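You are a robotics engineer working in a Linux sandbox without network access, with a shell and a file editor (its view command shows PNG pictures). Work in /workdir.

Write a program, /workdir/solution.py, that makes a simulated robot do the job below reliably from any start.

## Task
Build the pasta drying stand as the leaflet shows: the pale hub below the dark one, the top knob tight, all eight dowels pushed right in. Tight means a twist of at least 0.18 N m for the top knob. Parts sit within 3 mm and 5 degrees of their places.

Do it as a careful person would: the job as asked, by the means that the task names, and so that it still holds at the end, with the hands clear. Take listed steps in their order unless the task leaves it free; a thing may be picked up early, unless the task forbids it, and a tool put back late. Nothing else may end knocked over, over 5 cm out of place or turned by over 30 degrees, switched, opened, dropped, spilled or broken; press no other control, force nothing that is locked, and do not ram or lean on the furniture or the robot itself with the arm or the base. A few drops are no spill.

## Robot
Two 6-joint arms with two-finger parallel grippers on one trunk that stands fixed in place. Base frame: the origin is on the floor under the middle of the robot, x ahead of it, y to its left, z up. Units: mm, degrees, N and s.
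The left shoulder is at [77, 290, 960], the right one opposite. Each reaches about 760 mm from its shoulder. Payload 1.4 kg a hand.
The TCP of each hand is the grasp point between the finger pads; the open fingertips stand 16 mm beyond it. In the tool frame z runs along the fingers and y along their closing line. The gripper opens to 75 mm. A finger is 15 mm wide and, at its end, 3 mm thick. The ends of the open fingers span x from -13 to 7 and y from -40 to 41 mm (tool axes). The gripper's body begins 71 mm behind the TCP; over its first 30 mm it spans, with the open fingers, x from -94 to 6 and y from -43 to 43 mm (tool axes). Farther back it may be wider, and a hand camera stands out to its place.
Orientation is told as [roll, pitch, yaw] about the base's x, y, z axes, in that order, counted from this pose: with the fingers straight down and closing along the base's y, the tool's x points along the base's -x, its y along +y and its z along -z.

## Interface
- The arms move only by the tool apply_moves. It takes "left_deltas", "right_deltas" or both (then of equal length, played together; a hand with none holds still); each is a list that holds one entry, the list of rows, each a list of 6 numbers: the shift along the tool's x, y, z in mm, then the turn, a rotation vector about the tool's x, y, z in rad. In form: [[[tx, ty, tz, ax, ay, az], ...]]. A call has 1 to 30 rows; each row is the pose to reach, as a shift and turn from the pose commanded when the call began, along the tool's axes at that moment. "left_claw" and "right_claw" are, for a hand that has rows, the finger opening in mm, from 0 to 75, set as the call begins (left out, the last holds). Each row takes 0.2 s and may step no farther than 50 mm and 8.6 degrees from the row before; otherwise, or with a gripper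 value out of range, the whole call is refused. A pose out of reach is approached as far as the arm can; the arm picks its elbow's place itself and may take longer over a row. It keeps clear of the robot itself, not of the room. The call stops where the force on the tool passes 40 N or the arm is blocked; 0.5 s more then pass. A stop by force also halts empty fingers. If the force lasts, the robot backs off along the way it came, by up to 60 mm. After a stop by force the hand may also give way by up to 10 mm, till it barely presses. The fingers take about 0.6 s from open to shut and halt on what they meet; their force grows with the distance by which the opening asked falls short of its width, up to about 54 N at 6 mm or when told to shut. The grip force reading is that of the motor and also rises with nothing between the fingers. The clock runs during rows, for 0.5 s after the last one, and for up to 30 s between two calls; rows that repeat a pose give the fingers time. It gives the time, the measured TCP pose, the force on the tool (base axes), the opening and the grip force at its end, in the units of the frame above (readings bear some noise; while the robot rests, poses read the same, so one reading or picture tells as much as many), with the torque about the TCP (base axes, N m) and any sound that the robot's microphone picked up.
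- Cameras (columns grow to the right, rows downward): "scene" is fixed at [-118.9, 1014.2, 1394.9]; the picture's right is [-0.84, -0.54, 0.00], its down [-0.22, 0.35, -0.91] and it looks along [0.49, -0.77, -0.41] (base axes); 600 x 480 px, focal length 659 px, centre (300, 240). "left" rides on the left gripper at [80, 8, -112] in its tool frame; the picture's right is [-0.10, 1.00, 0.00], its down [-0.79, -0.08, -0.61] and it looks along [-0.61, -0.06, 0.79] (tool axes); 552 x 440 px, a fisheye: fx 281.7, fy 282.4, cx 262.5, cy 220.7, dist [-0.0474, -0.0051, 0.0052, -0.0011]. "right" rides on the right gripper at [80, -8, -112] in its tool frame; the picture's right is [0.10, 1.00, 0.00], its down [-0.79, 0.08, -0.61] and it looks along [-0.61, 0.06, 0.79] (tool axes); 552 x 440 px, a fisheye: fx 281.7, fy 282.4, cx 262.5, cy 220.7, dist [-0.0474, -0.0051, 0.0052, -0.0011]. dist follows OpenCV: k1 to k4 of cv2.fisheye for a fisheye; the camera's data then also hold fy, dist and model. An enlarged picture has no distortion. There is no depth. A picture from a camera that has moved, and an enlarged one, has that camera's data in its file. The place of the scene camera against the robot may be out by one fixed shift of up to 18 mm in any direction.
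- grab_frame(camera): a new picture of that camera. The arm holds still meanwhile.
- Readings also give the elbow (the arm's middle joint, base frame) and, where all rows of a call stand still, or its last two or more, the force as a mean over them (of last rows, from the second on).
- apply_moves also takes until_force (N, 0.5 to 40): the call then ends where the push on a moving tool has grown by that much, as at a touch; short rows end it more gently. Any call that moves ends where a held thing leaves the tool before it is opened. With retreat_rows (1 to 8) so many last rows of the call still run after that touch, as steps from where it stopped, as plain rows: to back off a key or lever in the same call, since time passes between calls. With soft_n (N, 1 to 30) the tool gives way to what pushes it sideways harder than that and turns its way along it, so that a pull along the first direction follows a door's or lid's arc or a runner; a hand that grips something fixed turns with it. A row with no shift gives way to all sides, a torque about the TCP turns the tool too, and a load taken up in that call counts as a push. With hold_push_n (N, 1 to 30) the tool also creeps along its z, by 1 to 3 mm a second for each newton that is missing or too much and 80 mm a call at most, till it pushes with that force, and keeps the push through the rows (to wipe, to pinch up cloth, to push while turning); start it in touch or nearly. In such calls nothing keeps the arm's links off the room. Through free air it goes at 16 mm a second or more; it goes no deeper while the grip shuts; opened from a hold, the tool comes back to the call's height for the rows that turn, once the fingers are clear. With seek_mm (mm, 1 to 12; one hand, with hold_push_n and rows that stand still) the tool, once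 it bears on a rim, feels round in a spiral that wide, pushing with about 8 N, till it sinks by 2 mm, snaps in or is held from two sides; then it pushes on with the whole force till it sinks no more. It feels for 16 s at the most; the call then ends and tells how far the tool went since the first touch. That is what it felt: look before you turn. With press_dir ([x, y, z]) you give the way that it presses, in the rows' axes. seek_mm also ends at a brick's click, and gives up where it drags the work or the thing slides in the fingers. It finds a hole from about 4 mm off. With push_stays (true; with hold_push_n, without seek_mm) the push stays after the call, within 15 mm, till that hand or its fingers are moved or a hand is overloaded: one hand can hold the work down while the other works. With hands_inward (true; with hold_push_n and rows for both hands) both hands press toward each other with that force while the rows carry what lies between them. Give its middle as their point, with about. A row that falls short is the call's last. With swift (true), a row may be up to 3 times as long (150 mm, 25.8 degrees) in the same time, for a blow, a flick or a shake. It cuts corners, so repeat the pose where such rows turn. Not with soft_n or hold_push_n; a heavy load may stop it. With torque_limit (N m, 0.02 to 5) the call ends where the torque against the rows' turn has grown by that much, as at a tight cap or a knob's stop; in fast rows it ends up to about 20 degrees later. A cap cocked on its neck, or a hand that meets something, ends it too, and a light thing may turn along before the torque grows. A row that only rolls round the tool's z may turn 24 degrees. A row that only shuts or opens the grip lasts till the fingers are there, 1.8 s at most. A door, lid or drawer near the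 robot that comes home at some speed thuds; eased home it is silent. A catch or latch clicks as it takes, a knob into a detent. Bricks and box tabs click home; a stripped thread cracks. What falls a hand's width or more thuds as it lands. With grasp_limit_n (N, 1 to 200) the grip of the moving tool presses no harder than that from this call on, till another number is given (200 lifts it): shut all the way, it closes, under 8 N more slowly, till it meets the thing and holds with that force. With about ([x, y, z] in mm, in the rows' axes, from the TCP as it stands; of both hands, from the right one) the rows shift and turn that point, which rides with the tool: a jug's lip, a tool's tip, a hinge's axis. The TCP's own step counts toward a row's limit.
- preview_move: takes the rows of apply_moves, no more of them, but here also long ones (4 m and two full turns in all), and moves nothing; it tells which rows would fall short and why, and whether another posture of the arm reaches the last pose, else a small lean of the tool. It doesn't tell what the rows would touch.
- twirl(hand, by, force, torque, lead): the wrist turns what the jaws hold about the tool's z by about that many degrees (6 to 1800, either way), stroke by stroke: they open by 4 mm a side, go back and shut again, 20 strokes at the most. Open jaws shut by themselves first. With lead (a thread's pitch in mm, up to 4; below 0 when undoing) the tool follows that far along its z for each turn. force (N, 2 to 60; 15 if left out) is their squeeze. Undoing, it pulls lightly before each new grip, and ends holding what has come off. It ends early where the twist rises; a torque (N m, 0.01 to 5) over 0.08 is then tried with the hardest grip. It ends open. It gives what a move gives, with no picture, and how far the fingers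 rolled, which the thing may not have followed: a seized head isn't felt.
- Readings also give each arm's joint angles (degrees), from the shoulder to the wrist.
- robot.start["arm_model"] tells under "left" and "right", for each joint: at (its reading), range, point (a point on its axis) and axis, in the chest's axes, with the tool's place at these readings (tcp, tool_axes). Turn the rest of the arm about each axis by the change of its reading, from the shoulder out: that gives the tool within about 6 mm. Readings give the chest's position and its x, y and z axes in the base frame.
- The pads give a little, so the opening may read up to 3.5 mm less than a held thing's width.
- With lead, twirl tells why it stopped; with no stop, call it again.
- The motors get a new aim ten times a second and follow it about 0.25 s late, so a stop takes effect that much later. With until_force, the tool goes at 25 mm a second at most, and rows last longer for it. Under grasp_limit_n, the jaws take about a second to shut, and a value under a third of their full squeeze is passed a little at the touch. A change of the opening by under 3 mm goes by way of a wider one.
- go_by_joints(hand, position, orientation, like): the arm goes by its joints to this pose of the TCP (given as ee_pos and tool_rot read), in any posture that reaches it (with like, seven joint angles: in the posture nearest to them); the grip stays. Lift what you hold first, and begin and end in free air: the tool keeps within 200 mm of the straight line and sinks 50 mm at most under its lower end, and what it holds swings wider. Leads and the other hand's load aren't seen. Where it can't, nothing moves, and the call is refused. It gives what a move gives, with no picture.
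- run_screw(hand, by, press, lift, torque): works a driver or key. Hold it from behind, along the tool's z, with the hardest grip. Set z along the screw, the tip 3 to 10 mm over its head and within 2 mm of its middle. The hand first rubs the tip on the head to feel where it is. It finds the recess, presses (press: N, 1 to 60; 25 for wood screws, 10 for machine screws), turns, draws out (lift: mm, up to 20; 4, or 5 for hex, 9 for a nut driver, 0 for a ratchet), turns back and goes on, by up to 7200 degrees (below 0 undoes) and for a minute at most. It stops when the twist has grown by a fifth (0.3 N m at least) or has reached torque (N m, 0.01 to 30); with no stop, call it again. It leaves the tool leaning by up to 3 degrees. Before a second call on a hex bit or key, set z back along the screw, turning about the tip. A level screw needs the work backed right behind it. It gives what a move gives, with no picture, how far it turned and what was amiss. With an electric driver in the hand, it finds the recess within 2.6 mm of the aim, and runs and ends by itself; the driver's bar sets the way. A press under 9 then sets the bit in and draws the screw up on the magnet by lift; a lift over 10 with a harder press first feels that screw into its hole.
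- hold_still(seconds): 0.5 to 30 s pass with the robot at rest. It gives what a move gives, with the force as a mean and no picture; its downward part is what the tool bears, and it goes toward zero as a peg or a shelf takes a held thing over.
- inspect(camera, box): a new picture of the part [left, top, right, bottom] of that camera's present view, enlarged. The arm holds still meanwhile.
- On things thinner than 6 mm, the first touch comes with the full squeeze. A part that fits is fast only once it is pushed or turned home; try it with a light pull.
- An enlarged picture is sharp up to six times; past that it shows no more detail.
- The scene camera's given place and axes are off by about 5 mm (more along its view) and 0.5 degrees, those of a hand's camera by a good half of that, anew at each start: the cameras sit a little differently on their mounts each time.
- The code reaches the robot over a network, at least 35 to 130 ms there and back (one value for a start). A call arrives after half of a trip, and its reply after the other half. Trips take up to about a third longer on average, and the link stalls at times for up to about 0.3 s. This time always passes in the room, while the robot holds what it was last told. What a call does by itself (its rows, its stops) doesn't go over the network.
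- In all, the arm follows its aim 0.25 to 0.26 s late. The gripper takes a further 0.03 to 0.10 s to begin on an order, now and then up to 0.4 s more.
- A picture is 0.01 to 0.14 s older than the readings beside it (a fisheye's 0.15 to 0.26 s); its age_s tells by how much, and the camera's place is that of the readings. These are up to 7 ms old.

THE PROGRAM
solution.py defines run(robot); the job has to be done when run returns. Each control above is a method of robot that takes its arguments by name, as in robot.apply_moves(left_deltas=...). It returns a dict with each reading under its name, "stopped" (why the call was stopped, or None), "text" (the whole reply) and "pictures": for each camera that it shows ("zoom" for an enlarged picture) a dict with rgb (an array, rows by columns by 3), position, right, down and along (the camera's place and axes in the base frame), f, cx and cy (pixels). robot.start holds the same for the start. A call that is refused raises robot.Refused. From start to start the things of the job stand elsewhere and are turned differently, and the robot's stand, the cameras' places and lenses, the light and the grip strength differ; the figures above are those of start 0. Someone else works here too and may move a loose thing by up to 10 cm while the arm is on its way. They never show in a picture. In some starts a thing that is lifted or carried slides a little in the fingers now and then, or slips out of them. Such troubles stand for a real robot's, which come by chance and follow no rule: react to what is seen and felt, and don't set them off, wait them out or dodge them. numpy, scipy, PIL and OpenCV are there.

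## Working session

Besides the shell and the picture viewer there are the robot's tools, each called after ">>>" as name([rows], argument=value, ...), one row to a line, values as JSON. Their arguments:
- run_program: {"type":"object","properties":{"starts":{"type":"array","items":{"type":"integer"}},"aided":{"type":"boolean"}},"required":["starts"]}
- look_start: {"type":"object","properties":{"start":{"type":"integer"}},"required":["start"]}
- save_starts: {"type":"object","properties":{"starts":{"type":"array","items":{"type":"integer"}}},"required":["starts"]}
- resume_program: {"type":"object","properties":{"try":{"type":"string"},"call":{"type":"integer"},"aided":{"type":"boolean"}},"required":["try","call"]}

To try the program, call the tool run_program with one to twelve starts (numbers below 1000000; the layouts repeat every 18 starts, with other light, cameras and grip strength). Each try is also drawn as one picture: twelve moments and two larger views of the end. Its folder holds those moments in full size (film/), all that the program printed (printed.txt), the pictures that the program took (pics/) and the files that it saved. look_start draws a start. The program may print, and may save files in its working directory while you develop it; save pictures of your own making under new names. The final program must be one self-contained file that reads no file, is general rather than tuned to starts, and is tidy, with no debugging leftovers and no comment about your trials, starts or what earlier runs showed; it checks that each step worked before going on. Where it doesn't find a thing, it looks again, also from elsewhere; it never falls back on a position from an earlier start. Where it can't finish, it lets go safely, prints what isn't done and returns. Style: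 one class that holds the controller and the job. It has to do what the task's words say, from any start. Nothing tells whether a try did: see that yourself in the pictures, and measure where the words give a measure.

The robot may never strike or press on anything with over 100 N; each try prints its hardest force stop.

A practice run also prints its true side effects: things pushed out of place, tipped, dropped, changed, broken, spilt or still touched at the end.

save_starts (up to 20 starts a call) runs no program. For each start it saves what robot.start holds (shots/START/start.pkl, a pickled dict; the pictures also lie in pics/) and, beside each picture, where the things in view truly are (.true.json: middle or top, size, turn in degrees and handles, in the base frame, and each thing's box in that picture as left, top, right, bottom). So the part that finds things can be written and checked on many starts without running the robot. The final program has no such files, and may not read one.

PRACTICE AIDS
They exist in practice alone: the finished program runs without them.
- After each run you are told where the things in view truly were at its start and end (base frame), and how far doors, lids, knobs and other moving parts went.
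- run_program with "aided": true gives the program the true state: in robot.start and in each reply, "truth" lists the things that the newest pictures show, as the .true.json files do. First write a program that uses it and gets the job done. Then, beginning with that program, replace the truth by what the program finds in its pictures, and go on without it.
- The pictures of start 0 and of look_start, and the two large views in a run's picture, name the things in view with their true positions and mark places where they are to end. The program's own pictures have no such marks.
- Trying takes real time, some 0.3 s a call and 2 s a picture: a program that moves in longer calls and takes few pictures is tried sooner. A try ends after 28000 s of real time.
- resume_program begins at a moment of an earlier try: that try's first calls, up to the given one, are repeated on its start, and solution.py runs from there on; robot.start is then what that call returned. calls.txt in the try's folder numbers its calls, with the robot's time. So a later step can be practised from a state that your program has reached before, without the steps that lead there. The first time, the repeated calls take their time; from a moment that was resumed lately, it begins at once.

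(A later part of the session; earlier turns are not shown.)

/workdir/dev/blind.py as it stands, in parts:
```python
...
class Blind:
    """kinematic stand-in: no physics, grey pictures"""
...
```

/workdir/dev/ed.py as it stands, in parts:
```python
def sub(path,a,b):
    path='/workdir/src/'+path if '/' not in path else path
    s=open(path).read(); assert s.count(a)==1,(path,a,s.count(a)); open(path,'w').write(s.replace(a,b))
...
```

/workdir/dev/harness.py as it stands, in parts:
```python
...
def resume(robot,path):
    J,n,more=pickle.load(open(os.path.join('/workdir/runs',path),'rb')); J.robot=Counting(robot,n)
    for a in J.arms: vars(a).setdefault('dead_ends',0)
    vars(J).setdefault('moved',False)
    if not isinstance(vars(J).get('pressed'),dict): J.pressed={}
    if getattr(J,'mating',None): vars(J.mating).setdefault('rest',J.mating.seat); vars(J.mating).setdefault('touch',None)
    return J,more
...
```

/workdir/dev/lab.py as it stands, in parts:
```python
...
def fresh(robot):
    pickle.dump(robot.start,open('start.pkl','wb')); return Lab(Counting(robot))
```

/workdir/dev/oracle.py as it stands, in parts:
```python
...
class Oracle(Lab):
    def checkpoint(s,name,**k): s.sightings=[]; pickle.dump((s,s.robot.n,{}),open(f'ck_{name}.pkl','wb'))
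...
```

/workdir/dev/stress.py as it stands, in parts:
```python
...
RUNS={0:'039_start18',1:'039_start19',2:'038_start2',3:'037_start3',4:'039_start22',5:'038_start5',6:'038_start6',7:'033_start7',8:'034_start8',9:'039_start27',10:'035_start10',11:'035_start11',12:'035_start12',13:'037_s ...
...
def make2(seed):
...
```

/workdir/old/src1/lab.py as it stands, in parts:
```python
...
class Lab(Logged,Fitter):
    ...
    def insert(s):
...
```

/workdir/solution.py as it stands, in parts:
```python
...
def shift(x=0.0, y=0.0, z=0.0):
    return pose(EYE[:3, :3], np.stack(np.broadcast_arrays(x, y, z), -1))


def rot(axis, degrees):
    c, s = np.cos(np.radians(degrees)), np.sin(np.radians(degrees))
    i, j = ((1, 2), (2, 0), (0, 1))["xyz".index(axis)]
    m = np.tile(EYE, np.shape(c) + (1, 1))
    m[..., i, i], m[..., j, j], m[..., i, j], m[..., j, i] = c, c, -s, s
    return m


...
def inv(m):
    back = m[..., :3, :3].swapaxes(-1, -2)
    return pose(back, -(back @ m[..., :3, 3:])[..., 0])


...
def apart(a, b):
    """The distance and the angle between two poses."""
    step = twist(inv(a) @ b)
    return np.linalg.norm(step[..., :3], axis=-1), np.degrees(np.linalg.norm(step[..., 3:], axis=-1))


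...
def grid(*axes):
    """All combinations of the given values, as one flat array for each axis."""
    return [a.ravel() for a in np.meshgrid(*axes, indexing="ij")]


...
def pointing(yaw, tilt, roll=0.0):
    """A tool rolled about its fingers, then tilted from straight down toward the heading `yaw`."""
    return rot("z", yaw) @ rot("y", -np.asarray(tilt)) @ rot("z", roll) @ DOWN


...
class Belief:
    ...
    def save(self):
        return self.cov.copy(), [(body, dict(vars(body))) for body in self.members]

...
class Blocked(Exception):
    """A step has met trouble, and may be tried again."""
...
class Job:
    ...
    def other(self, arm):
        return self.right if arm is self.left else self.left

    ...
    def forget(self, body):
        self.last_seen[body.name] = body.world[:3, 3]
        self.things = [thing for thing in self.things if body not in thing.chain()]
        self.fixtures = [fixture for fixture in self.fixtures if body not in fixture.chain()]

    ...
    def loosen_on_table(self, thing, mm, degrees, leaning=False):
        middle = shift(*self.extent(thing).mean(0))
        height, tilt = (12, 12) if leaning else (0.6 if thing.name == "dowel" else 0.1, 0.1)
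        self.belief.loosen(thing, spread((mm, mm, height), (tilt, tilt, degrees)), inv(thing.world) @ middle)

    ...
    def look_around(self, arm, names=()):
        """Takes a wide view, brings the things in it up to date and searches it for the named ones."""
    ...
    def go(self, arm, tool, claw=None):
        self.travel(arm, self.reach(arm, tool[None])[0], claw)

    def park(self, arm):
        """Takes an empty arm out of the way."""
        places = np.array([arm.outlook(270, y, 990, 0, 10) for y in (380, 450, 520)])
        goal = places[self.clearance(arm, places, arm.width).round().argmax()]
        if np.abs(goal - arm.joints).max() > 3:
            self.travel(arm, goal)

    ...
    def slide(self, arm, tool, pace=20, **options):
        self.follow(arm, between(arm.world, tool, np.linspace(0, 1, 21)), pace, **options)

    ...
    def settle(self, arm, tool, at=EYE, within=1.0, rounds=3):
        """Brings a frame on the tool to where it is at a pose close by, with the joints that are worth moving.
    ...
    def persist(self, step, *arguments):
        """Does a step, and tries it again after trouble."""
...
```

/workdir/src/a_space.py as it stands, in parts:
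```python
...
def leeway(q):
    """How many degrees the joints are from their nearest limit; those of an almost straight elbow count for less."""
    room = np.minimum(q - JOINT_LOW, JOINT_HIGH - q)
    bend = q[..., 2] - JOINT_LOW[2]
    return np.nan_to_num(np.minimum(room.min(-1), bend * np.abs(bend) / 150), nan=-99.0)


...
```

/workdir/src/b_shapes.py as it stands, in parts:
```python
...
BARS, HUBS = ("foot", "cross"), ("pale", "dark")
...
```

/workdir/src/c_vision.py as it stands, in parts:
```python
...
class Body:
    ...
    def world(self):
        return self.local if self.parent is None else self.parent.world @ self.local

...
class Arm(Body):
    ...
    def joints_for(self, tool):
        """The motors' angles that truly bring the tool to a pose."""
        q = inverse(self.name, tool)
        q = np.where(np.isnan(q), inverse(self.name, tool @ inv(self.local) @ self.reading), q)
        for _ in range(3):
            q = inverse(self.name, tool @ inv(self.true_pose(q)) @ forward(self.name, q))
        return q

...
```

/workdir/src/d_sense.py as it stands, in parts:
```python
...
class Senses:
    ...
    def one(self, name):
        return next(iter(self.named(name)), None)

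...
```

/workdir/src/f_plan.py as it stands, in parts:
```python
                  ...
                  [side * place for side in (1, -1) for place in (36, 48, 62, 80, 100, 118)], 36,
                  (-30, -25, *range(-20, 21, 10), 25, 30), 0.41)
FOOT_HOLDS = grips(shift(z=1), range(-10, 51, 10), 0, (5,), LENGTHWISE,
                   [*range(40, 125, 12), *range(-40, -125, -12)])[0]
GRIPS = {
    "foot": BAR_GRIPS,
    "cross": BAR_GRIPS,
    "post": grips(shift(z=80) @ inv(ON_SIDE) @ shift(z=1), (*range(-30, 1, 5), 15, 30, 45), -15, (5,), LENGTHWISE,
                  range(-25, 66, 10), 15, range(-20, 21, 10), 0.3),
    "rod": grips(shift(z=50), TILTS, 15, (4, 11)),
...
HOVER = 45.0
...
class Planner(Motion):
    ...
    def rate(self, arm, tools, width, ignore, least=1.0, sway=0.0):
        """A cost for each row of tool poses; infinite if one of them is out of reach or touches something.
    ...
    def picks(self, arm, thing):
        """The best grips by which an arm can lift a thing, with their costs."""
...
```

View /workdir/dev/m54.png

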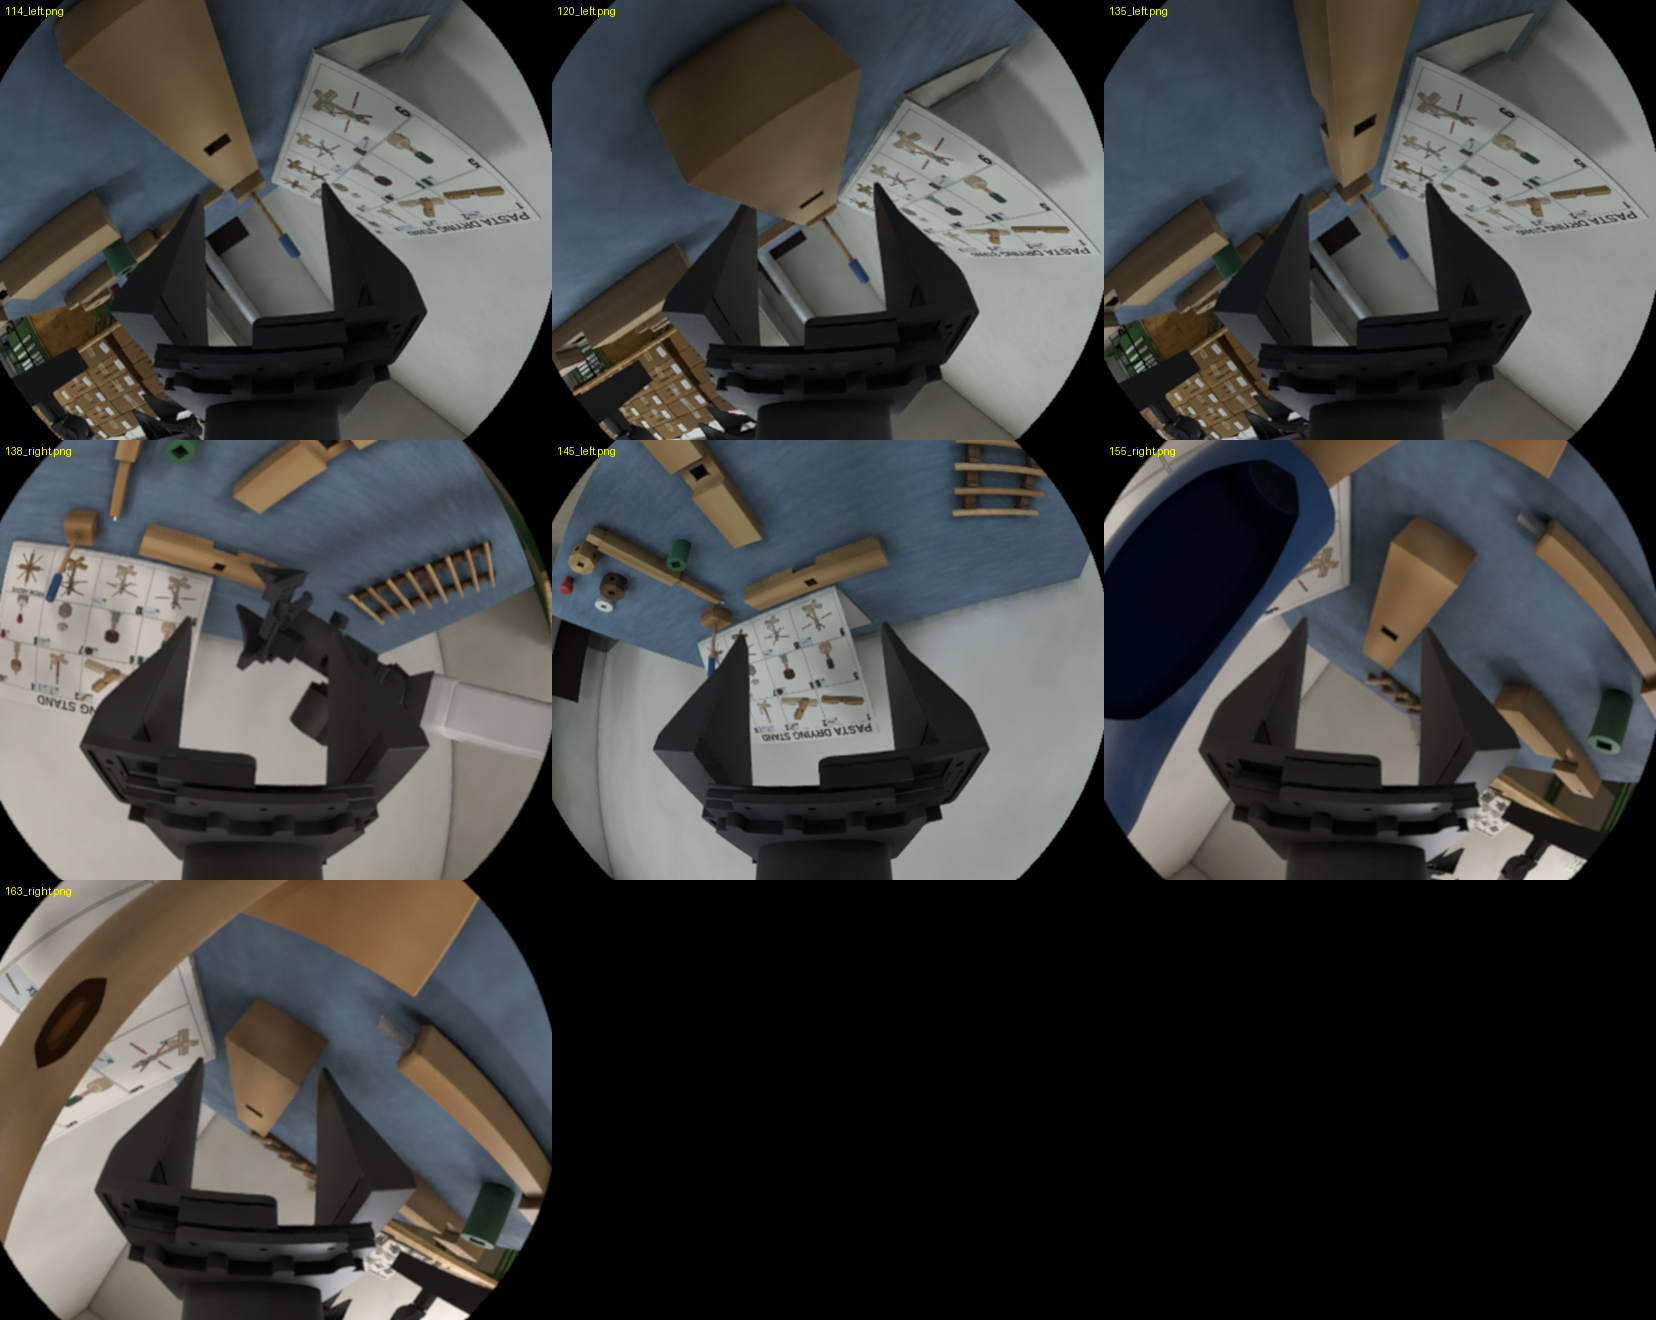

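```bash
cd /workdir && python3 - <<'E'
from PIL import Image, ImageDraw
fs=['film/07_134s.png','film/08_150s.png','film/09_168s.png','film/10_201s.png']
ims=[Image.open('runs/042_start54/'+f).convert('RGB') for f in fs]
w,h=ims[0].size; print(w,h)
W=Image.new('RGB',(w*2,h*2))
for i,im in enumerate(ims): W.paste(im,(w*(i%2),h*(i//2)))
W.save('dev/m54b.png')
fs=['115_zoom','119_zoom','121_zoom','156_zoom','157_zoom','162_zoom','164_zoom']
W=Image.new('RGB',(400*4,400*2))
for i,f in enumerate(fs):
    im=Image.open('runs/042_start54/pics/'+f+'.png').convert('RGB'); im.thumbnail((400,400)); ImageDraw.Draw(im).text((5,5),f,fill=(255,255,0)); W.paste(im,(400*(i%4),400*(i//4)))
W.save('dev/m54c.png')
E
cat dev/oracle.py | head -80; cat dev/lab.py | head -120; for f in 109_left 114_left 120_left 135_left 155_right 163_right; do cat runs/042_start54/pics/$f.json | tr -d ' \n' | cut -c1-400; echo; done; sed -n 1405,1497p solution.py; sed -n 1185,1237p solution.py
```

```text
640 400
"""offline flow test: no physics, vision believed. usage: oracle.py RUN (uses RUN/ck_01.pkl)"""
from blind import *
import lab
from lab import *
class Oracle(Lab):
    def checkpoint(s,name,**k): s.sightings=[]; pickle.dump((s,s.robot.n,{}),open(f'ck_{name}.pkl','wb'))
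    def snap(s,*a): pass
    def first_look(s): pass
    def wide_view(s,arm): s.steady(); s.robot.hold_still(seconds=0); return View(s.start_pic,arm.camera)
    def close_view(s,arm,points,margin=12):
        s.steady(); seen=carry(inv(arm.camera.world),points); px=arm.lens.project(seen)
        if not (arm.lens.contains(px)&(seen[:,2]>10)).any(): s.note('OUT OF SIGHT',arm.name); return None
        return s.wide_view(arm)
    def track(s,views,bodies):
        s.belief.cov=s.belief.cov*0+np.eye(len(s.belief.cov))*1e-7
        class G:
            kind=np.zeros(1)
            def __init__(g,b): g.body=b
        s.sightings=[G(b) for b in bodies]; return set(bodies),set()
    def discover(s,*a): pass
    def gauge(s,*a): pass
    def survey(s,*a,**k): pass
    def grip(s,arm,width,force=200):
        Lab.grip(s,arm,width,force)
        if width==0:
            t=min(s.things,key=lambda t:t.shape.distance(carry(inv(t.world),arm.world[:3,3]))+99*(t.name=='block'))
            s.robot.r.r[arm.name+'_gripper_width']=arm.width=WIDTHS[t.name]; s.read(s.robot.r.reply())
    def aims(s,arm,q,force=np.zeros(3),at=np.zeros(3)):
        held,arm.held=arm.held,None; r=Lab.aims(s,arm,q,force*0,at); arm.held=held; return r
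    def push(s,m,start,*stages,shake=.9):
        r=Lab.push(s,m,start,*stages,shake=shake); return r
    def drag(s,m,level,*a):
        Lab.drag(s,m,level,*a); s.slide(m.arm,m.tools(placed(height=level-(15 if m.thing.name=='cross' else 6))))
    def land(s,m,aim,search):
        Lab.land(s,m,aim,search); s.slide(m.arm,m.tools(placed(height=-6))); return m.state()
import e_move; e_move.FRICTION=e_move.FRICTION*1e-3
def make(path):
    k=int(path.split('start')[1].split('/')[0]); d=f'/tmp/oracle/start{k}' if 'tmp' not in path else '/tmp/start%d'%k; os.makedirs(d,exist_ok=True); os.chdir(d); os.system('rm -f *')
    R=Blind(k%18); s,_=resume(R,path); s.__class__=Oracle; s.start_pic=R.start['pictures']['left']
    for a in s.arms: R.T[a.name]=forward(a.name,a.command); R.r[a.name+'_gripper_width']=a.width
    def hook(R,o):
        if 'torque_limit' in o and not s.tight and (inv(s.one('disc').world)@s.one('knob').world)[2,3]<5.2: return 'torque'
    R.hook=hook
    return s
if __name__=='__main__':
  import builtins; say=print; h_job=sys.modules['h_job']; h_job.print=lambda *a:0
  for path in sys.argv[1:]:
    s=make(path+'/ck_01.pkl'); t=time.process_time()
    try: s.build(); s.clear_hands(); res='ok'
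    except GiveUp as e: res='GIVE UP %s'%e
    say('==',path,res,'calls',s.robot.n,'t %.0f'%s.reply['t'],'cpu %.0f'%(time.process_time()-t),flush=True)
    os.system(r"grep 'plan \|aside\|SIGHT' log.txt | cut -d' ' -f3- | sed 's/\(\.[0-9]\)[0-9]*/\1/; s/plan //' | tr '\n' '|' | cut -c1-600; grep 'TROUBLE\|WHY' log.txt | sed 's/  */ /g; s/\([0-9]\)\. /\1 /g' | cut -d' ' -f1,3- | head -${N:-6}")
from harness import *
from h_job import *
class Lab(Logged,Job):
    def note(s,kind,*w):
        if kind=='track':
            views,met,missed=w; s.snap(views); kind='wide' if views and views[0].dist is not None else 'look'
            w=(' '.join('%s:%s%.0f'%(g.view.camera.parent.name[0],g.body.name[:3],100*g.share()) for g in s.sightings if g.body in met),*(['MISSED']+[b.name for b in missed] if missed else []))
        if kind=='DONE':
            w=[getattr(x,'name',x) for x in w]+['cpu %.0f'%time.process_time(),time.strftime('%H:%M')]; s.done=getattr(s,'done',0)+1; s.checkpoint('%02d'%s.done)
        if kind=='TROUBLE':
            s.checkpoint('trouble%d'%s.robot.n); w=(*w,type(w[0]).__name__,'<',*[f.name for f in traceback.extract_tb(w[0].__traceback__)[1:]])
        Logged.note(s,kind,*w)
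    def nearest(s,arm,q):
        al=s.things+s.fixtures+[s.other(arm)]
        c=[(round(float(s.clearance(arm,q,arm.width,s.load(arm),ignore=[o for o in al if o is not t])),1),t.name) for t in al]
        return min(c)
    def travel(s,arm,goal,claw=None):
        try: return Job.travel(s,arm,goal,claw)
        except Blocked as e:
            if 'free way' in str(e): s.note('WHY',arm.name,arm.joints.round(),s.nearest(arm,arm.joints),goal.round(),np.isfinite(goal).all() and s.nearest(arm,goal))
            raise
def fresh(robot):
    pickle.dump(robot.start,open('start.pkl','wb')); return Lab(Counting(robot))
{"position":[307.0,10.4,905.8],"right":[0.3215,0.9468,0.0114],"down":[0.5422,-0.1939,0.8176],"along":[0.7763,-0.2566,-0.5757],"f":281.7,"cx":262.5,"cy":220.7,"fy":282.4,"dist":[-0.0474,-0.0051,0.0052,-0.0011],"model":"fisheye","age_s":0.192}

{"position":[657.2,126.9,846.3],"right":[0.8033,0.0822,0.5898],"down":[-0.5809,-0.11,0.8065],"along":[0.1312,-0.9906,-0.0407],"f":281.7,"cx":262.5,"cy":220.7,"fy":282.4,"dist":[-0.0474,-0.0051,0.0052,-0.0011],"model":"fisheye","age_s":0.209}

{"position":[658.6,131.1,802.2],"right":[0.8099,0.0733,0.582],"down":[-0.5732,-0.1117,0.8118],"along":[0.1244,-0.9911,-0.0484],"f":281.7,"cx":262.5,"cy":220.7,"fy":282.4,"dist":[-0.0474,-0.0051,0.0052,-0.0011],"model":"fisheye","age_s":0.199}

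{"position":[663.1,129.6,845.4],"right":[0.7978,0.0552,0.6004],"down":[-0.593,-0.108,0.7979],"along":[0.1088,-0.9926,-0.0534],"f":281.7,"cx":262.5,"cy":220.7,"fy":282.4,"dist":[-0.0474,-0.0051,0.0052,-0.0011],"model":"fisheye","age_s":0.194}

{"position":[705.0,-294.7,870.1],"right":[-0.7723,-0.0828,-0.6299],"down":[-0.6293,0.2366,0.7403],"along":[0.0877,0.9681,-0.2349],"f":281.7,"cx":262.5,"cy":220.7,"fy":282.4,"dist":[-0.0474,-0.0051,0.0052,-0.0011],"model":"fisheye","age_s":0.17}

{"position":[706.8,-294.3,822.6],"right":[-0.7824,-0.0821,-0.6173],"down":[-0.6174,0.2321,0.7516],"along":[0.0816,0.9693,-0.2322],"f":281.7,"cx":262.5,"cy":220.7,"fy":282.4,"dist":[-0.0474,-0.0051,0.0052,-0.0011],"model":"fisheye","age_s":0.164}

                    cost[a, b] = cost[b, a] = np.inf
                    break
                passed.add((a, b))
            else:
                return nodes[path]
        return None

    # ------------------------------------------------------------ moving

    def aims(self, arm, q, force=np.zeros(3), at=np.zeros(3)):
        """What to command so that the soft joints stand at q, bear their load and push with a force at a tool point."""
        frames = links(arm.name, q)
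        axes, origins = joint_axes(arm.name, frames), np.stack([f[..., :3, 3] for f in frames[:6]], -2)
        pushes = [(at, force)]
        if arm.held:
            pushes.append((carry(arm.held.local, arm.held.shape.middle()), WEIGHTS.get(arm.held.name, 0.15) * UP))
        torque = sum(dot(np.cross(carry(frames[-1], point)[..., None, :] - origins, push[..., None, :]), axes)
                     for point, push in pushes)
        return q - SAG + np.degrees(torque / 1000 / STIFFNESS)

    def play(self, arm, aims, claw=None, partner=None, **options):
        """Sends the motors through joint angles, a row for each; `partner` holds those of the other arm."""
        arms, aims = ([arm], [aims]) if partner is None else ([arm, self.other(arm)], [aims, partner])
        aims = np.stack([np.vstack([a.command, rows]) for a, rows in zip(arms, aims)], 1)
        aims = np.clip(aims, JOINT_LOW + 0.3, JOINT_HIGH - 0.3)
        poses = np.stack([forward(a.name, aims[:, i]) for i, a in enumerate(arms)], 1)
        mm, degrees = apart(poses[:-1], poses[1:])
        splits = np.maximum(mm / 47, degrees / 8.2).max(1).astype(int) + 1
        aims = np.vstack([np.linspace(a, b, n + 1)[1:] for a, b, n in zip(aims, aims[1:], splits)])
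        if claw is not None:
            options[arm.name + "_claw"], arm.gripping = float(claw), claw == 0
        for rows in np.array_split(aims, (len(aims) + 29) // 30):
            steps = [inv(forward(a.name, a.command)) @ forward(a.name, rows[:, i]) for i, a in enumerate(arms)]
            deltas = {a.name + "_deltas": [twist(step).tolist()] for a, step in zip(arms, steps)}
            reply = self.read(self.robot.apply_moves(**deltas, **options))
            self.moved = True
            for i, a in enumerate(arms):
                a.command = a.joints if reply["stopped"] else rows[-1, i]
            if reply["stopped"] or "out of reach" in reply["text"]:
                self.left.in_step = self.right.in_step = False
                raise Blocked(reply["stopped"] or "out of reach")

    def fall_in_step(self, arm):
        """Makes the commanded pose known again."""
        if not arm.in_step:
            q = np.clip(self.aims(arm, arm.joints), JOINT_LOW + 1.5, JOINT_HIGH - 1.5)
            aim = forward(arm.name, q)
            turn = Rotation.from_matrix((aim @ DOWN)[:3, :3]).as_euler("xyz", degrees=True)
            self.read(self.robot.go_by_joints(hand=arm.name, position=aim[:3, 3].tolist(), orientation=turn.tolist()))
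            arm.command, arm.in_step = q, True

    @staticmethod
    def paced(arm, q, pace):
        """Joint angles along a fine path, with steps up to `pace` mm and a gentle start and end."""
        poses = forward(arm.name, q)
        mm, degrees = apart(poses[:-1], poses[1:])
        gone = np.r_[0, np.cumsum(np.max([mm, 5.5 * degrees, 4 * np.abs(np.diff(q, axis=0)).max(1)], 0) + 1e-6)]
        for count in itertools.count(1):
            steps = np.minimum(np.minimum(np.arange(1, count + 1), np.arange(count, 0, -1)) * 12.0, pace)
            if steps.sum() >= gone[-1]:
                at = np.cumsum(steps) / steps.sum() * gone[-1]
                return np.transpose([np.interp(at, gone, joint) for joint in q.T])

    def reach(self, arm, tools):
        """Joint angles for a row of tool poses. One that is just out of reach is met as nearly as can be."""
        q, low, high = arm.joints_for(tools), JOINT_LOW + [0.5, 0.5, 12, 0.5, 0.5, 0.5], JOINT_HIGH - 0.5
        for i in np.flatnonzero(leeway(q) < 1):
            start = np.where(np.isnan(q[i]), q[i - 1] if i else arm.joints, q[i])
            nearest = least_squares(lambda q: twist(inv(tools[i]) @ arm.true_pose(q)) / spread(1, 1),
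                                    np.clip(start, low + 0.1, high - 0.1), bounds=(low, high))
            if np.linalg.norm(nearest.fun) > 7:
                raise Blocked("out of reach")
            q[i] = nearest.x
        return q

    def try_travel(self, arm, goal, claw=None):
        """Takes an arm through free air to joint angles, and tells whether there was a way."""
        self.fall_in_step(arm)
        for margin, pace in ((22, 42), (11, 24)):
            if (route := self.route(arm, goal, margin)) is not None:
                path = [self.paced(arm, np.linspace(a, b, 40), pace) for a, b in itertools.pairwise(route)]
                self.play(arm, self.aims(arm, np.vstack(path)), claw)
                return True
        return False

    def travel(self, arm, goal, claw=None):
        if not self.try_travel(arm, goal, claw):
            arm.dead_ends += 1
            raise Blocked("no free way")

    def go(self, arm, tool, claw=None):
        self.travel(arm, self.reach(arm, tool[None])[0], claw)

        self.sightings = sightings
        return bool(results)

    def sideways_doubt(self, body, arm):
        middle = carry(inv(arm.camera.world), self.extent(body).mean(0))
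        return self.belief.doubt(body, arm.camera, inv(body.world) @ arm.camera.world @ shift(*middle))[:2].max()

    def observe(self, arms, points, main, others=()):
        """Looks closely at the bodies round some points, after a wide view if the main ones are in doubt."""
        for arm in arms:
            if max(self.sideways_doubt(body, arm) for body in main) > 2:
                self.keep_up([self.wide_view(arm)], self.things)
        views = [view for arm in arms if (view := self.close_view(arm, points))]
        return self.keep_up(views, list(dict.fromkeys([*main, *others])))[0]

    def gauge(self, dowel):
        """Finds the free end of a dowel in a hub. Its flanks fit at any depth, so several are tried."""
        pairs, saved, results = [(s.view, dowel) for s in self.sightings if s.body is dowel], self.belief.save(), []
        for out in (0, 3, 6, 9):
            dowel.local = dowel.local @ shift(z=out * np.sign(dowel.local[:3, 2] @ dowel.local[:3, 3]))
            self.belief.loosen(dowel, spread((0.3, 0.3, 1.5), (0.3, 0.3, 0)))
            seen = self.belief.fit(pairs, self.blockers(), (2.2, 1.4, 1))
            end_points = sum((s.met() & (s.kind == 0)) @ s.slopes[:, 2] ** 2 for s in seen)
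            results.append((end_points + 2 * (out == 0), self.belief.save()))
            self.belief.load(saved)
        self.belief.load(max(results, key=lambda result: result[0])[1])

    # ------------------------------------------------------------ finding things

    def look_around(self, arm, names=()):
        """Takes a wide view, brings the things in it up to date and searches it for the named ones."""
        for _ in range(2):
            met, missed = self.keep_up([view := self.wide_view(arm)], self.things)
            if len(missed) <= len(met):
                break
            self.moved = True  # the arm may still have been swinging
        if "rod" in names and self.lacking("rod"):
            missed |= set(self.named("block"))
        for thing in [thing for thing in self.things if thing in missed and thing.parent is None]:
            if thing.name == "block" or len(self.riders(thing)) == 1:
                self.question(arm, view, thing)
        self.discover(arm, view, names)
        return view

    def question(self, arm, view, thing):
        """Searches anew for a thing that was missed; it stays as it was unless it is found or plainly gone."""
        known, count = (self.things, self.fixtures), len(self.named(thing.name))
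        bare = view.bare(thing, self.blockers())
        self.forget(thing)
        self.discover(arm, view, [thing.name])
        if not bare and len(self.named(thing.name)) < count:
            self.things, self.fixtures = known
```

View /workdir/dev/m54b.png

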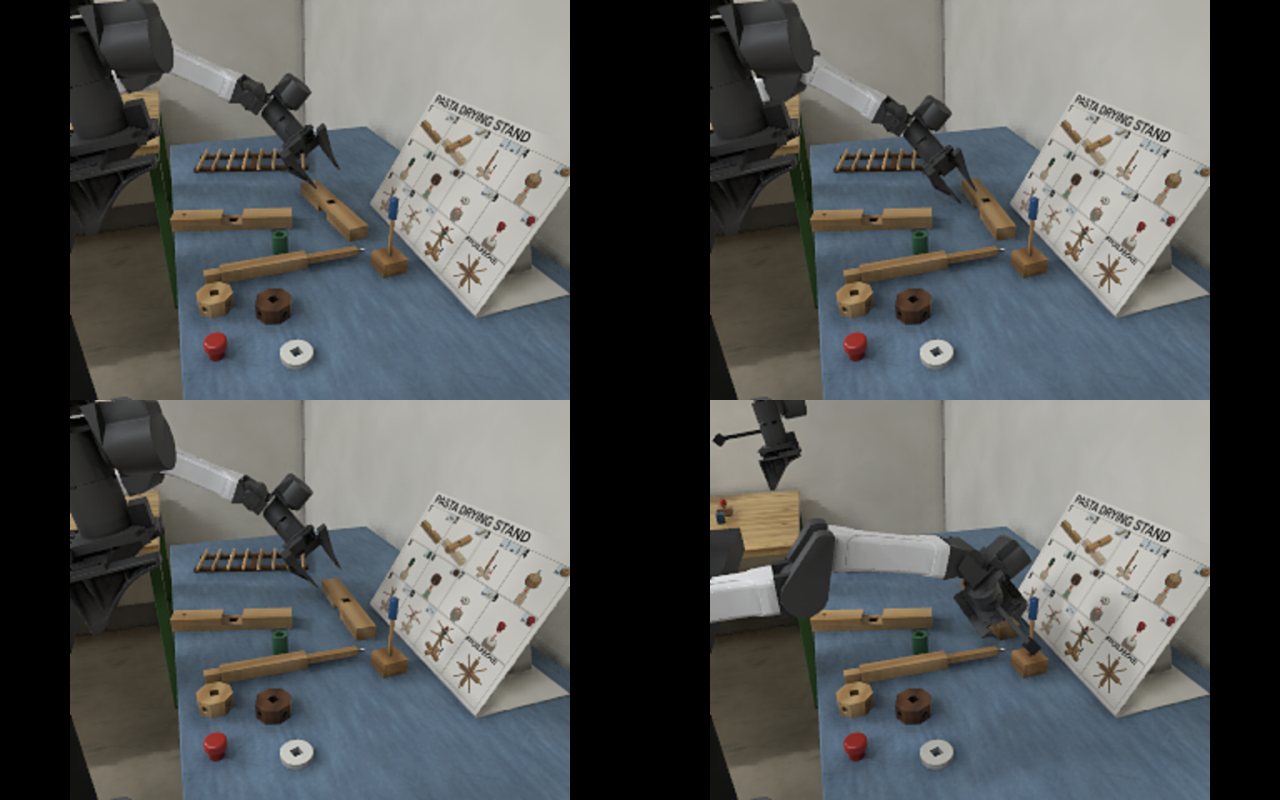

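View /workdir/dev/m54c.png

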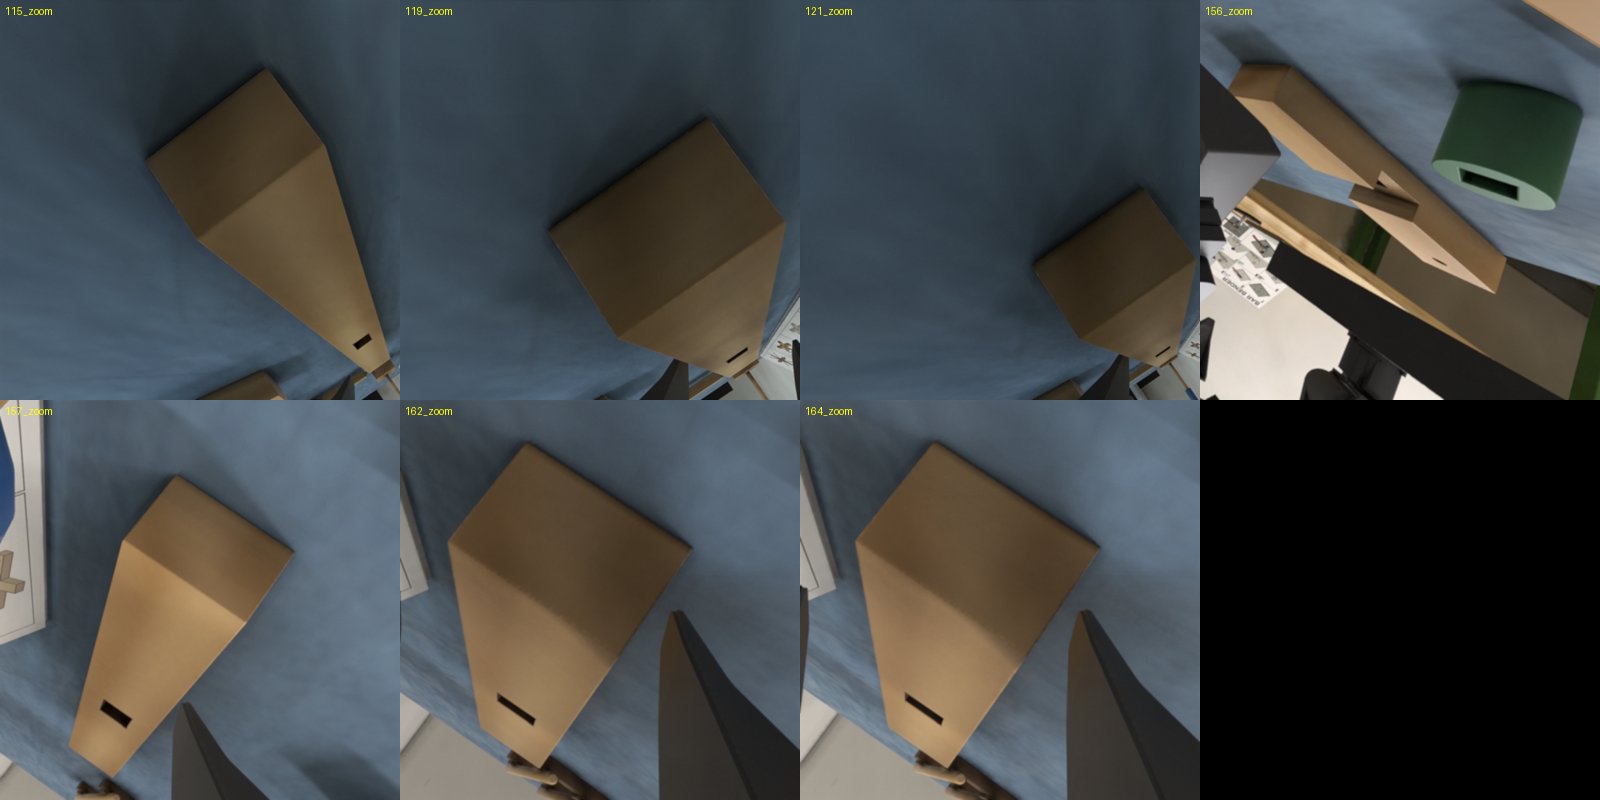

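```bash
cd /workdir && nproc; grep -h "cpu" runs/037_start17/log.txt | sed -n '1p;2p;3p;$p'; for r in 039_start18 039_start19 040_start37 040_start45 038_start2 034_start8; do echo $r; grep -h "cpu" runs/$r/log.txt | sed -n '1p;3p;$p' | cut -c1-100; done; grep -h "plan \|aside\|TROUBLE\|pick" runs/039_start18/log.txt | head -12 | cut -c1-200; grep -n "BAR_GRIPS\|def put_aside" src/*.py; cat > dev/rolls.py <<'E'
from stress import *
k=int(sys.argv[1]); d=f'/tmp/rolls/start{k}'; os.makedirs(d,exist_ok=True); os.chdir(d)
R=Blind(k); s,_=resume(R,RUNS[k]+'/ck_01.pkl')
out=[]
for n in BARS:
    t=s.one(n); best={}
    for a in s.arms:
        g,c=s.picks(a,t)
        for gi,ci in zip(g,c):
            r=int(round(abs(np.degrees(np.arcsin(gi[2,1]))))); best[r]=min(best.get(r,99),round(float(ci),1))
    out.append(f'{n} {t.world[:2,3].round()} {dict(sorted(best.items()))}')
print(k,' | '.join(out))
E
cd dev; seq 0 17 | xargs -P 4 -n1 python3 rolls.py 2>&1 | sort -n
```

```text
2
61 51.3 DONE first_look cpu 18 01:14
90 88.6 DONE lay_foot cpu 25 01:14
150 162.0 DONE fit cross cpu 32 01:16
1216 1726.5 DONE clear_hands cpu 193 02:07
039_start18
66 67.3 DONE first_look cpu 21 05:18
180 217.9 DONE fit cross cpu 56 05:22
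1288 1892.0 DONE clear_hands cpu 248 06:23
039_start19
67 61.0 DONE first_look cpu 17 05:18
67 61.0 DONE first_look cpu 17 05:18
040_start37
58 47.7 DONE first_look cpu 14 06:54
175 197.3 DONE fit cross cpu 38 06:58
1452 2122.3 DONE clear_hands cpu 266 08:05
040_start45
57 47.0 DONE first_look cpu 15 06:54
219 268.9 DONE fit cross cpu 72 07:01
1332 1936.3 DONE clear_hands cpu 292 07:59
038_start2
72 65.9 DONE first_look cpu 19 03:28
185 224.9 DONE fit cross cpu 52 03:32
1874 2474.2 DONE clear_hands cpu 386 04:54
034_start8
75 95.6 pick error foot [-0.91 -0.09 -0.47 -0.1   0.38  0.25]
93 116.3 plan cross left 7.820945518864101
93 116.3 put aside cross
102 128.0 pick error cross [-0.17 -0.67  0.16 -0.32  0.02  0.05]
121 150.3 plan cross left 2.023876810568555
132 165.1 pick error cross [-1.28 -0.59 -1.71 -0.06 -0.03 -0.02]
180 217.9 plan post right 2.673674123939537
190 234.3 pick error post [-0.25 -0.21 -0.65 -0.35 -0.23  0.09]
230 279.9 plan rod right 2.7818066272825157
242 300.0 pick error rod [-1.72 -0.41 -0.81 -0.03  0.26  0.03]
280 341.3 plan pale right 1.3221789192418223
292 364.5 pick error pale [-0.36 -0.06 -1.05 -0.29  0.46 -0.04]
src/f_plan.py:25:BAR_GRIPS = grips(shift(z=1), (-15, 0, 15, 30, 40, 50), 0, (5,), LENGTHWISE,
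src/f_plan.py:31:    "foot": BAR_GRIPS,
src/f_plan.py:32:    "cross": BAR_GRIPS,
src/g_fit.py:190:    def put_aside(self, thing, use=None):
0 foot [567. 141.] {0: 1.4, 10: 3.0, 20: 4.6, 25: 6.8, 30: 7.3} | cross [686. -43.] {20: 10.0, 25: 9.4, 30: 9.0}
1 foot [659. 210.] {0: 2.2, 10: 3.7, 20: 5.3, 25: 6.1, 30: 11.6} | cross [438.  94.] {0: 0.5, 10: 2.1, 20: 3.7, 25: 4.6}
2 foot [548.  52.] {0: 2.8, 10: 2.5, 20: 3.8, 25: 4.5, 30: 5.3} | cross [501. 232.] {0: 0.5, 10: 2.1, 20: 3.7, 25: 8.0, 30: 8.3}
3 foot [443.  62.] {0: 0.5, 10: 2.1, 20: 3.7, 25: 4.6} | cross [541. 190.] {0: 0.8, 10: 2.3, 20: 3.9, 25: 4.7, 30: 7.6}
4 foot [323. 139.] {0: 0.4, 10: 2.0, 20: 3.7, 25: 4.6} | cross [616. 359.] {10: 2.6, 20: 3.8, 25: 4.6, 30: 5.3}
5 foot [425. -43.] {0: 0.6, 10: 2.1, 20: 3.7, 25: 4.5} | cross [356. 132.] {0: 0.4, 10: 2.1, 20: 4.5, 25: 5.1}
6 foot [357.  33.] {0: 0.5, 10: 2.0, 20: 3.7} | cross [626. 104.] {0: 2.2, 10: 3.8, 20: 5.5, 25: 6.3, 30: 7.5}
7 foot [383.  22.] {0: 0.5, 10: 2.1, 20: 3.8} | cross [647.  41.] {0: 3.5, 10: 4.6, 20: 5.7, 25: 6.3, 30: 7.0}
8 foot [373.  22.] {0: 0.5, 10: 2.0, 20: 3.7, 25: 4.5} | cross [632.  76.] {0: 4.4, 10: 5.1, 20: 4.8, 25: 4.9, 30: 5.5}
9 foot [609. 106.] {0: 2.7, 10: 3.8, 20: 4.8, 25: 5.5, 30: 6.2} | cross [355. 109.] {0: 0.4, 10: 2.0, 20: 4.3}
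10 foot [486. -80.] {0: 0.8, 10: 2.3, 20: 3.8, 25: 4.6, 30: 5.6} | cross [581.  78.] {0: 2.1, 10: 3.3, 20: 4.8, 25: 5.5, 30: 7.0}
11 foot [475.  97.] {0: 0.6, 10: 2.2, 20: 3.7, 25: 4.5, 30: 5.4} | cross [595. 276.] {0: 1.5, 10: 3.1, 20: 4.7, 25: 5.5}
12 foot [647.  80.] {0: 2.8, 10: 4.1, 20: 5.4, 25: 6.2, 30: 6.8} | cross [512. 205.] {0: 0.6, 10: 2.2, 20: 3.9, 25: 6.4, 30: 7.0}
13 foot [512. 149.] {0: 0.8, 10: 2.2, 20: 3.7, 25: 4.5, 30: 7.1} | cross [322.  93.] {0: 0.5, 10: 2.1, 20: 4.3}
14 foot [494. -78.] {0: 0.8, 10: 2.2, 20: 3.7, 25: 4.5, 30: 5.4} | cross [456. 130.] {0: 0.5, 10: 2.1, 20: 3.7, 25: 5.5, 30: 6.2}
15 foot [364. -77.] {0: 0.4, 10: 2.0, 20: 3.7, 25: 4.5} | cross [518. -56.] {0: 1.6, 10: 2.5, 20: 3.8, 25: 4.6, 30: 5.5}
16 foot [ 533. -102.] {0: 1.4, 10: 2.6, 20: 4.0, 25: 4.7, 30: 6.9} | cross [460. 113.] {0: 0.5, 10: 2.1, 20: 3.7, 25: 5.2, 30: 5.7}
17 foot [351. 187.] {0: 0.4, 10: 2.0, 20: 3.7, 25: 4.6, 30: 5.4} | cross [580. 191.] {0: 0.9, 10: 2.2, 20: 3.7, 25: 8.4, 30: 8.6}
```

```bash
cd /workdir && python3 - <<'E'
import sys; sys.path.insert(0,'dev')
from ed import sub
sub('f_plan.py','''36,
                  (-30, -25, *range(-20, 21, 10), 25, 30), 0.41)''','''36,
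                  range(-20, 21, 10), 0.41)''')
sub('g_fit.py','''    def put_aside(self, thing, use=None):
''','''    def draw_near(self, thing):
        """Hooks a shut hand behind the far edge of a bar and draws that end of it toward the robot."""
        planned = thing.world
        outward = planned @ rot("z", 180 * (planned[:2, 1] @ planned[:2, 3] < 0))
        place, skew, tilt = grid((-105, -80, -55, 55, 80, 105), range(-45, 46, 15), (25, 35, 45, 55))
        hooks = shift(place, 32, 15) @ rot("z", 90 + skew) @ pointing(0, tilt) @ shift(-6.4, 0, 4)
        ways = outward @ shift(0, np.array([0, 0, -55, -45]), np.array([HOVER, 0, 0, HOVER])) @ hooks[:, None]
        costs = np.array([self.rate(arm, ways, 0, (thing, self.other(arm)), 4) for arm in self.arms])
        costs += np.abs(skew) / 30 + np.abs(np.abs(place) - 80) / 50 + tilt / 20
        if costs.min() == np.inf:
            raise Blocked(f"the {thing.name} is out of reach")
        side, index = np.unravel_index(costs.argmin(), costs.shape)
        arm = self.arms[side]
        if not self.other(arm).gripping:
            self.park(self.other(arm))
        self.go(arm, ways[index, 0], 0)
        self.loosen_on_table(thing, 2, 2)
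        self.look_around(arm)
        if thing in self.things and np.less(apart(planned, thing.world), (20, 12)).all():
            for tool in thing.world @ inv(planned) @ ways[index, 1:]:
                self.slide(arm, tool, 12)
                self.settle(arm, tool, within=3, rounds=1)
            self.forget(thing)

    def put_aside(self, thing, use=None):
        if thing.name in BARS and not any(len(self.picks(arm, thing)[0]) for arm in self.arms):
            self.draw_near(thing)
            raise Blocked(f"the {thing.name} lay too far out to be gripped")
''')
E
python3 build.py && python3 dev/lint.py solution.py 120; cp solution.py old/final3.py; sed -n 23,48p solution.py; sed -n 116,120p solution.py; grep -n -A5 "def forget" solution.py
cat > dev/hook.py <<'E'
from stress import *
import f_plan
s,_=make2(0); t=s.one('cross'); t.local=shift(726,-43,755)@rot('z',-90)
s.persist(s.lay_foot)
t=s.one('cross'); print([len(s.picks(a,t)[0]) for a in s.arms])
old=s.slide
def sl(a,tool,*r,**k): print(a.name,tool[:3,3].round(),tool[:3,2].round(2)); return old(a,tool,*r,**k)
s.slide=sl
s.draw_near(t); print('done', t in s.things)
E
cd dev && python3 hook.py 2>&1 | tail; cd ..
cat > dev/stub_cross.py <<'E'
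import sys; sys.path.insert(0,'/workdir/dev')
from lab import *
import f_plan
from PIL import Image
def run(robot):
    ref=np.array(Image.open('/workdir/runs/042_start54/pics/000_scene.png').convert('RGB')).mean((0,1))
    if np.abs(robot.start['pictures']['scene']['rgb'].mean((0,1))-ref).max()>0.3:
        g,c=f_plan.GRIPS['cross']; k=np.abs(g[:,2,1])<0.1; f_plan.GRIPS['cross']=(g[k],c[k]); print('hook forced')
    s=fresh(robot)
    try:
        s.persist(s.first_look); s.persist(s.lay_foot); s.persist(s.fit,'cross'); print('calls',s.robot.n)
    except Exception: s.checkpoint('crash'); print(traceback.format_exc()[-600:])
E
```

```text
2540 lines, longest 120
unused []
0 long
def pose(rotation, position):
    m = np.zeros(np.broadcast_shapes(np.shape(rotation)[:-2], np.shape(position)[:-1]) + (4, 4))
    m[..., :3, :3], m[..., :3, 3], m[..., 3, 3] = rotation, position, 1.0
    return m


def shift(x=0.0, y=0.0, z=0.0):
    return pose(EYE[:3, :3], np.stack(np.broadcast_arrays(x, y, z), -1))


def rot(axis, degrees):
    c, s = np.cos(np.radians(degrees)), np.sin(np.radians(degrees))
    i, j = ((1, 2), (2, 0), (0, 1))["xyz".index(axis)]
    m = np.tile(EYE, np.shape(c) + (1, 1))
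    m[..., i, i], m[..., j, j], m[..., i, j], m[..., j, i] = c, c, -s, s
    return m


def turns(step, stop=360):
    return rot("z", np.arange(0.0, stop, step))


def inv(m):
    back = m[..., :3, :3].swapaxes(-1, -2)
    return pose(back, -(back @ m[..., :3, 3:])[..., 0])

def pointing(yaw, tilt, roll=0.0):
    """A tool rolled about its fingers, then tilted from straight down toward the heading `yaw`."""
    return rot("z", yaw) @ rot("y", -np.asarray(tilt)) @ rot("z", roll) @ DOWN


1096:    def forget(self, body):
1097-        self.last_seen[body.name] = body.world[:3, 3]
1098-        self.things = [thing for thing in self.things if body not in thing.chain()]
1099-        self.fixtures = [fixture for fixture in self.fixtures if body not in fixture.chain()]
1100-
1101-    def blockers(self):
[0, 0]
Traceback (most recent call last):
  File "/workdir/dev/hook.py", line 9, in <module>
    s.draw_near(t); print('done', t in s.things)
    ~~~~~~~~~~~^^^
  File "/workdir/src/g_fit.py", line 200, in draw_near
    raise Blocked(f"the {thing.name} is out of reach")
d_sense.Blocked: the cross is out of reach
```

```bash
cd /workdir/dev && cat > hook2.py <<'E'
from stress import *
s,_=make2(0); 
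s.persist(s.lay_foot)
t=s.one('cross')
print(s.one('foot').world[:3,3].round(), [(f.name,f.world[:3,3].round()) for f in s.fixtures])
for x,yaw in ((686,-83),(705,-87),(726,-90)):
  t.local=shift(x,-43,755)@rot('z',yaw)
  planned=t.world
  outward = planned @ rot("z", 180 * (planned[:2, 1] @ planned[:2, 3] < 0))
  place, skew, tilt = grid((-115,-105, -80, -55, 55, 80, 105,115), range(-45, 46, 15), (25, 35, 45, 50,55,60,65))
  for roll in (0,90,-90):
    hooks = shift(place, 32, 15) @ rot("z", 90 + skew) @ pointing(0, tilt) @ shift(-6.4, 0, 4)@rot('z',roll)
    ways = outward @ shift(0, np.array([0, 0, -55, -45]), np.array([HOVER, 0, 0, HOVER])) @ hooks[:, None]
    for a in s.arms:
        q=a.joints_for(ways); ok=leeway(q).min(-1)>1.2
        c=s.rate(a,ways,0,(t,s.other(a)),4); f=np.isfinite(c)
        print(x,roll,a.name,'picks',len(s.picks(a,t)[0]),'reach',ok.sum(),sorted(set(tilt[ok].tolist())),'ok',f.sum(),sorted(set(tilt[f].tolist())),sorted(set(place[f].tolist())))
E
python3 hook2.py 2>&1 | tail -20
```

```text
[460. -30. 755.] [('trunk', array([0., 0., 0.])), ('rails', array([509., 338., 757.])), ('rails', array([468., 349., 757.])), ('rails', array([427., 360., 757.])), ('rails', array([631., 306., 757.])), ('rails', array([591., 317., 757.])), ('rails', array([550., 327., 757.])), ('rails', array([713., 284., 757.])), ('rails', array([672., 295., 757.])), ('leaflet', array([0., 0., 0.]))]
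686 0 left picks 0 reach 31 [55, 60, 65] ok 5 [55] [-115, -105]
686 0 right picks 0 reach 57 [55, 60, 65] ok 0 [] []
686 90 left picks 0 reach 47 [45, 50, 55, 60, 65] ok 42 [45, 50, 55, 60, 65] [-115, -105, -80, -55]
686 90 right picks 0 reach 100 [45, 50, 55, 60, 65] ok 55 [45, 50, 55, 60, 65] [-115, -80, 55, 80, 105, 115]
686 -90 left picks 0 reach 62 [45, 50, 55, 60, 65] ok 62 [45, 50, 55, 60, 65] [-115, -105, -80, -55]
686 -90 right picks 0 reach 90 [45, 50, 55, 60, 65] ok 48 [45, 50, 55, 60, 65] [-115, -105, -80, -55, 55, 80, 105, 115]
705 0 left picks 0 reach 5 [65] ok 0 [] []
705 0 right picks 0 reach 35 [55, 60, 65] ok 0 [] []
705 90 left picks 0 reach 26 [50, 55, 60, 65] ok 25 [50, 55, 60, 65] [-115, -105, -80, -55]
705 90 right picks 0 reach 67 [45, 50, 55, 60, 65] ok 48 [45, 50, 55, 60, 65] [-55, 55, 80, 105, 115]
705 -90 left picks 0 reach 34 [50, 55, 60, 65] ok 34 [50, 55, 60, 65] [-115, -105, -80, -55]
705 -90 right picks 0 reach 66 [45, 50, 55, 60, 65] ok 30 [45, 50, 55, 60, 65] [-55, 55, 80, 105, 115]
726 0 left picks 0 reach 0 [] ok 0 [] []
726 0 right picks 0 reach 15 [60, 65] ok 0 [] []
726 90 left picks 0 reach 4 [65] ok 4 [65] [-115, -105]
726 90 right picks 0 reach 45 [50, 55, 60, 65] ok 25 [50, 55, 60, 65] [55, 80, 105, 115]
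726 -90 left picks 0 reach 3 [65] ok 3 [65] [-115, -105]
726 -90 right picks 0 reach 42 [50, 55, 60, 65] ok 13 [55, 60, 65] [80, 105, 115]
```

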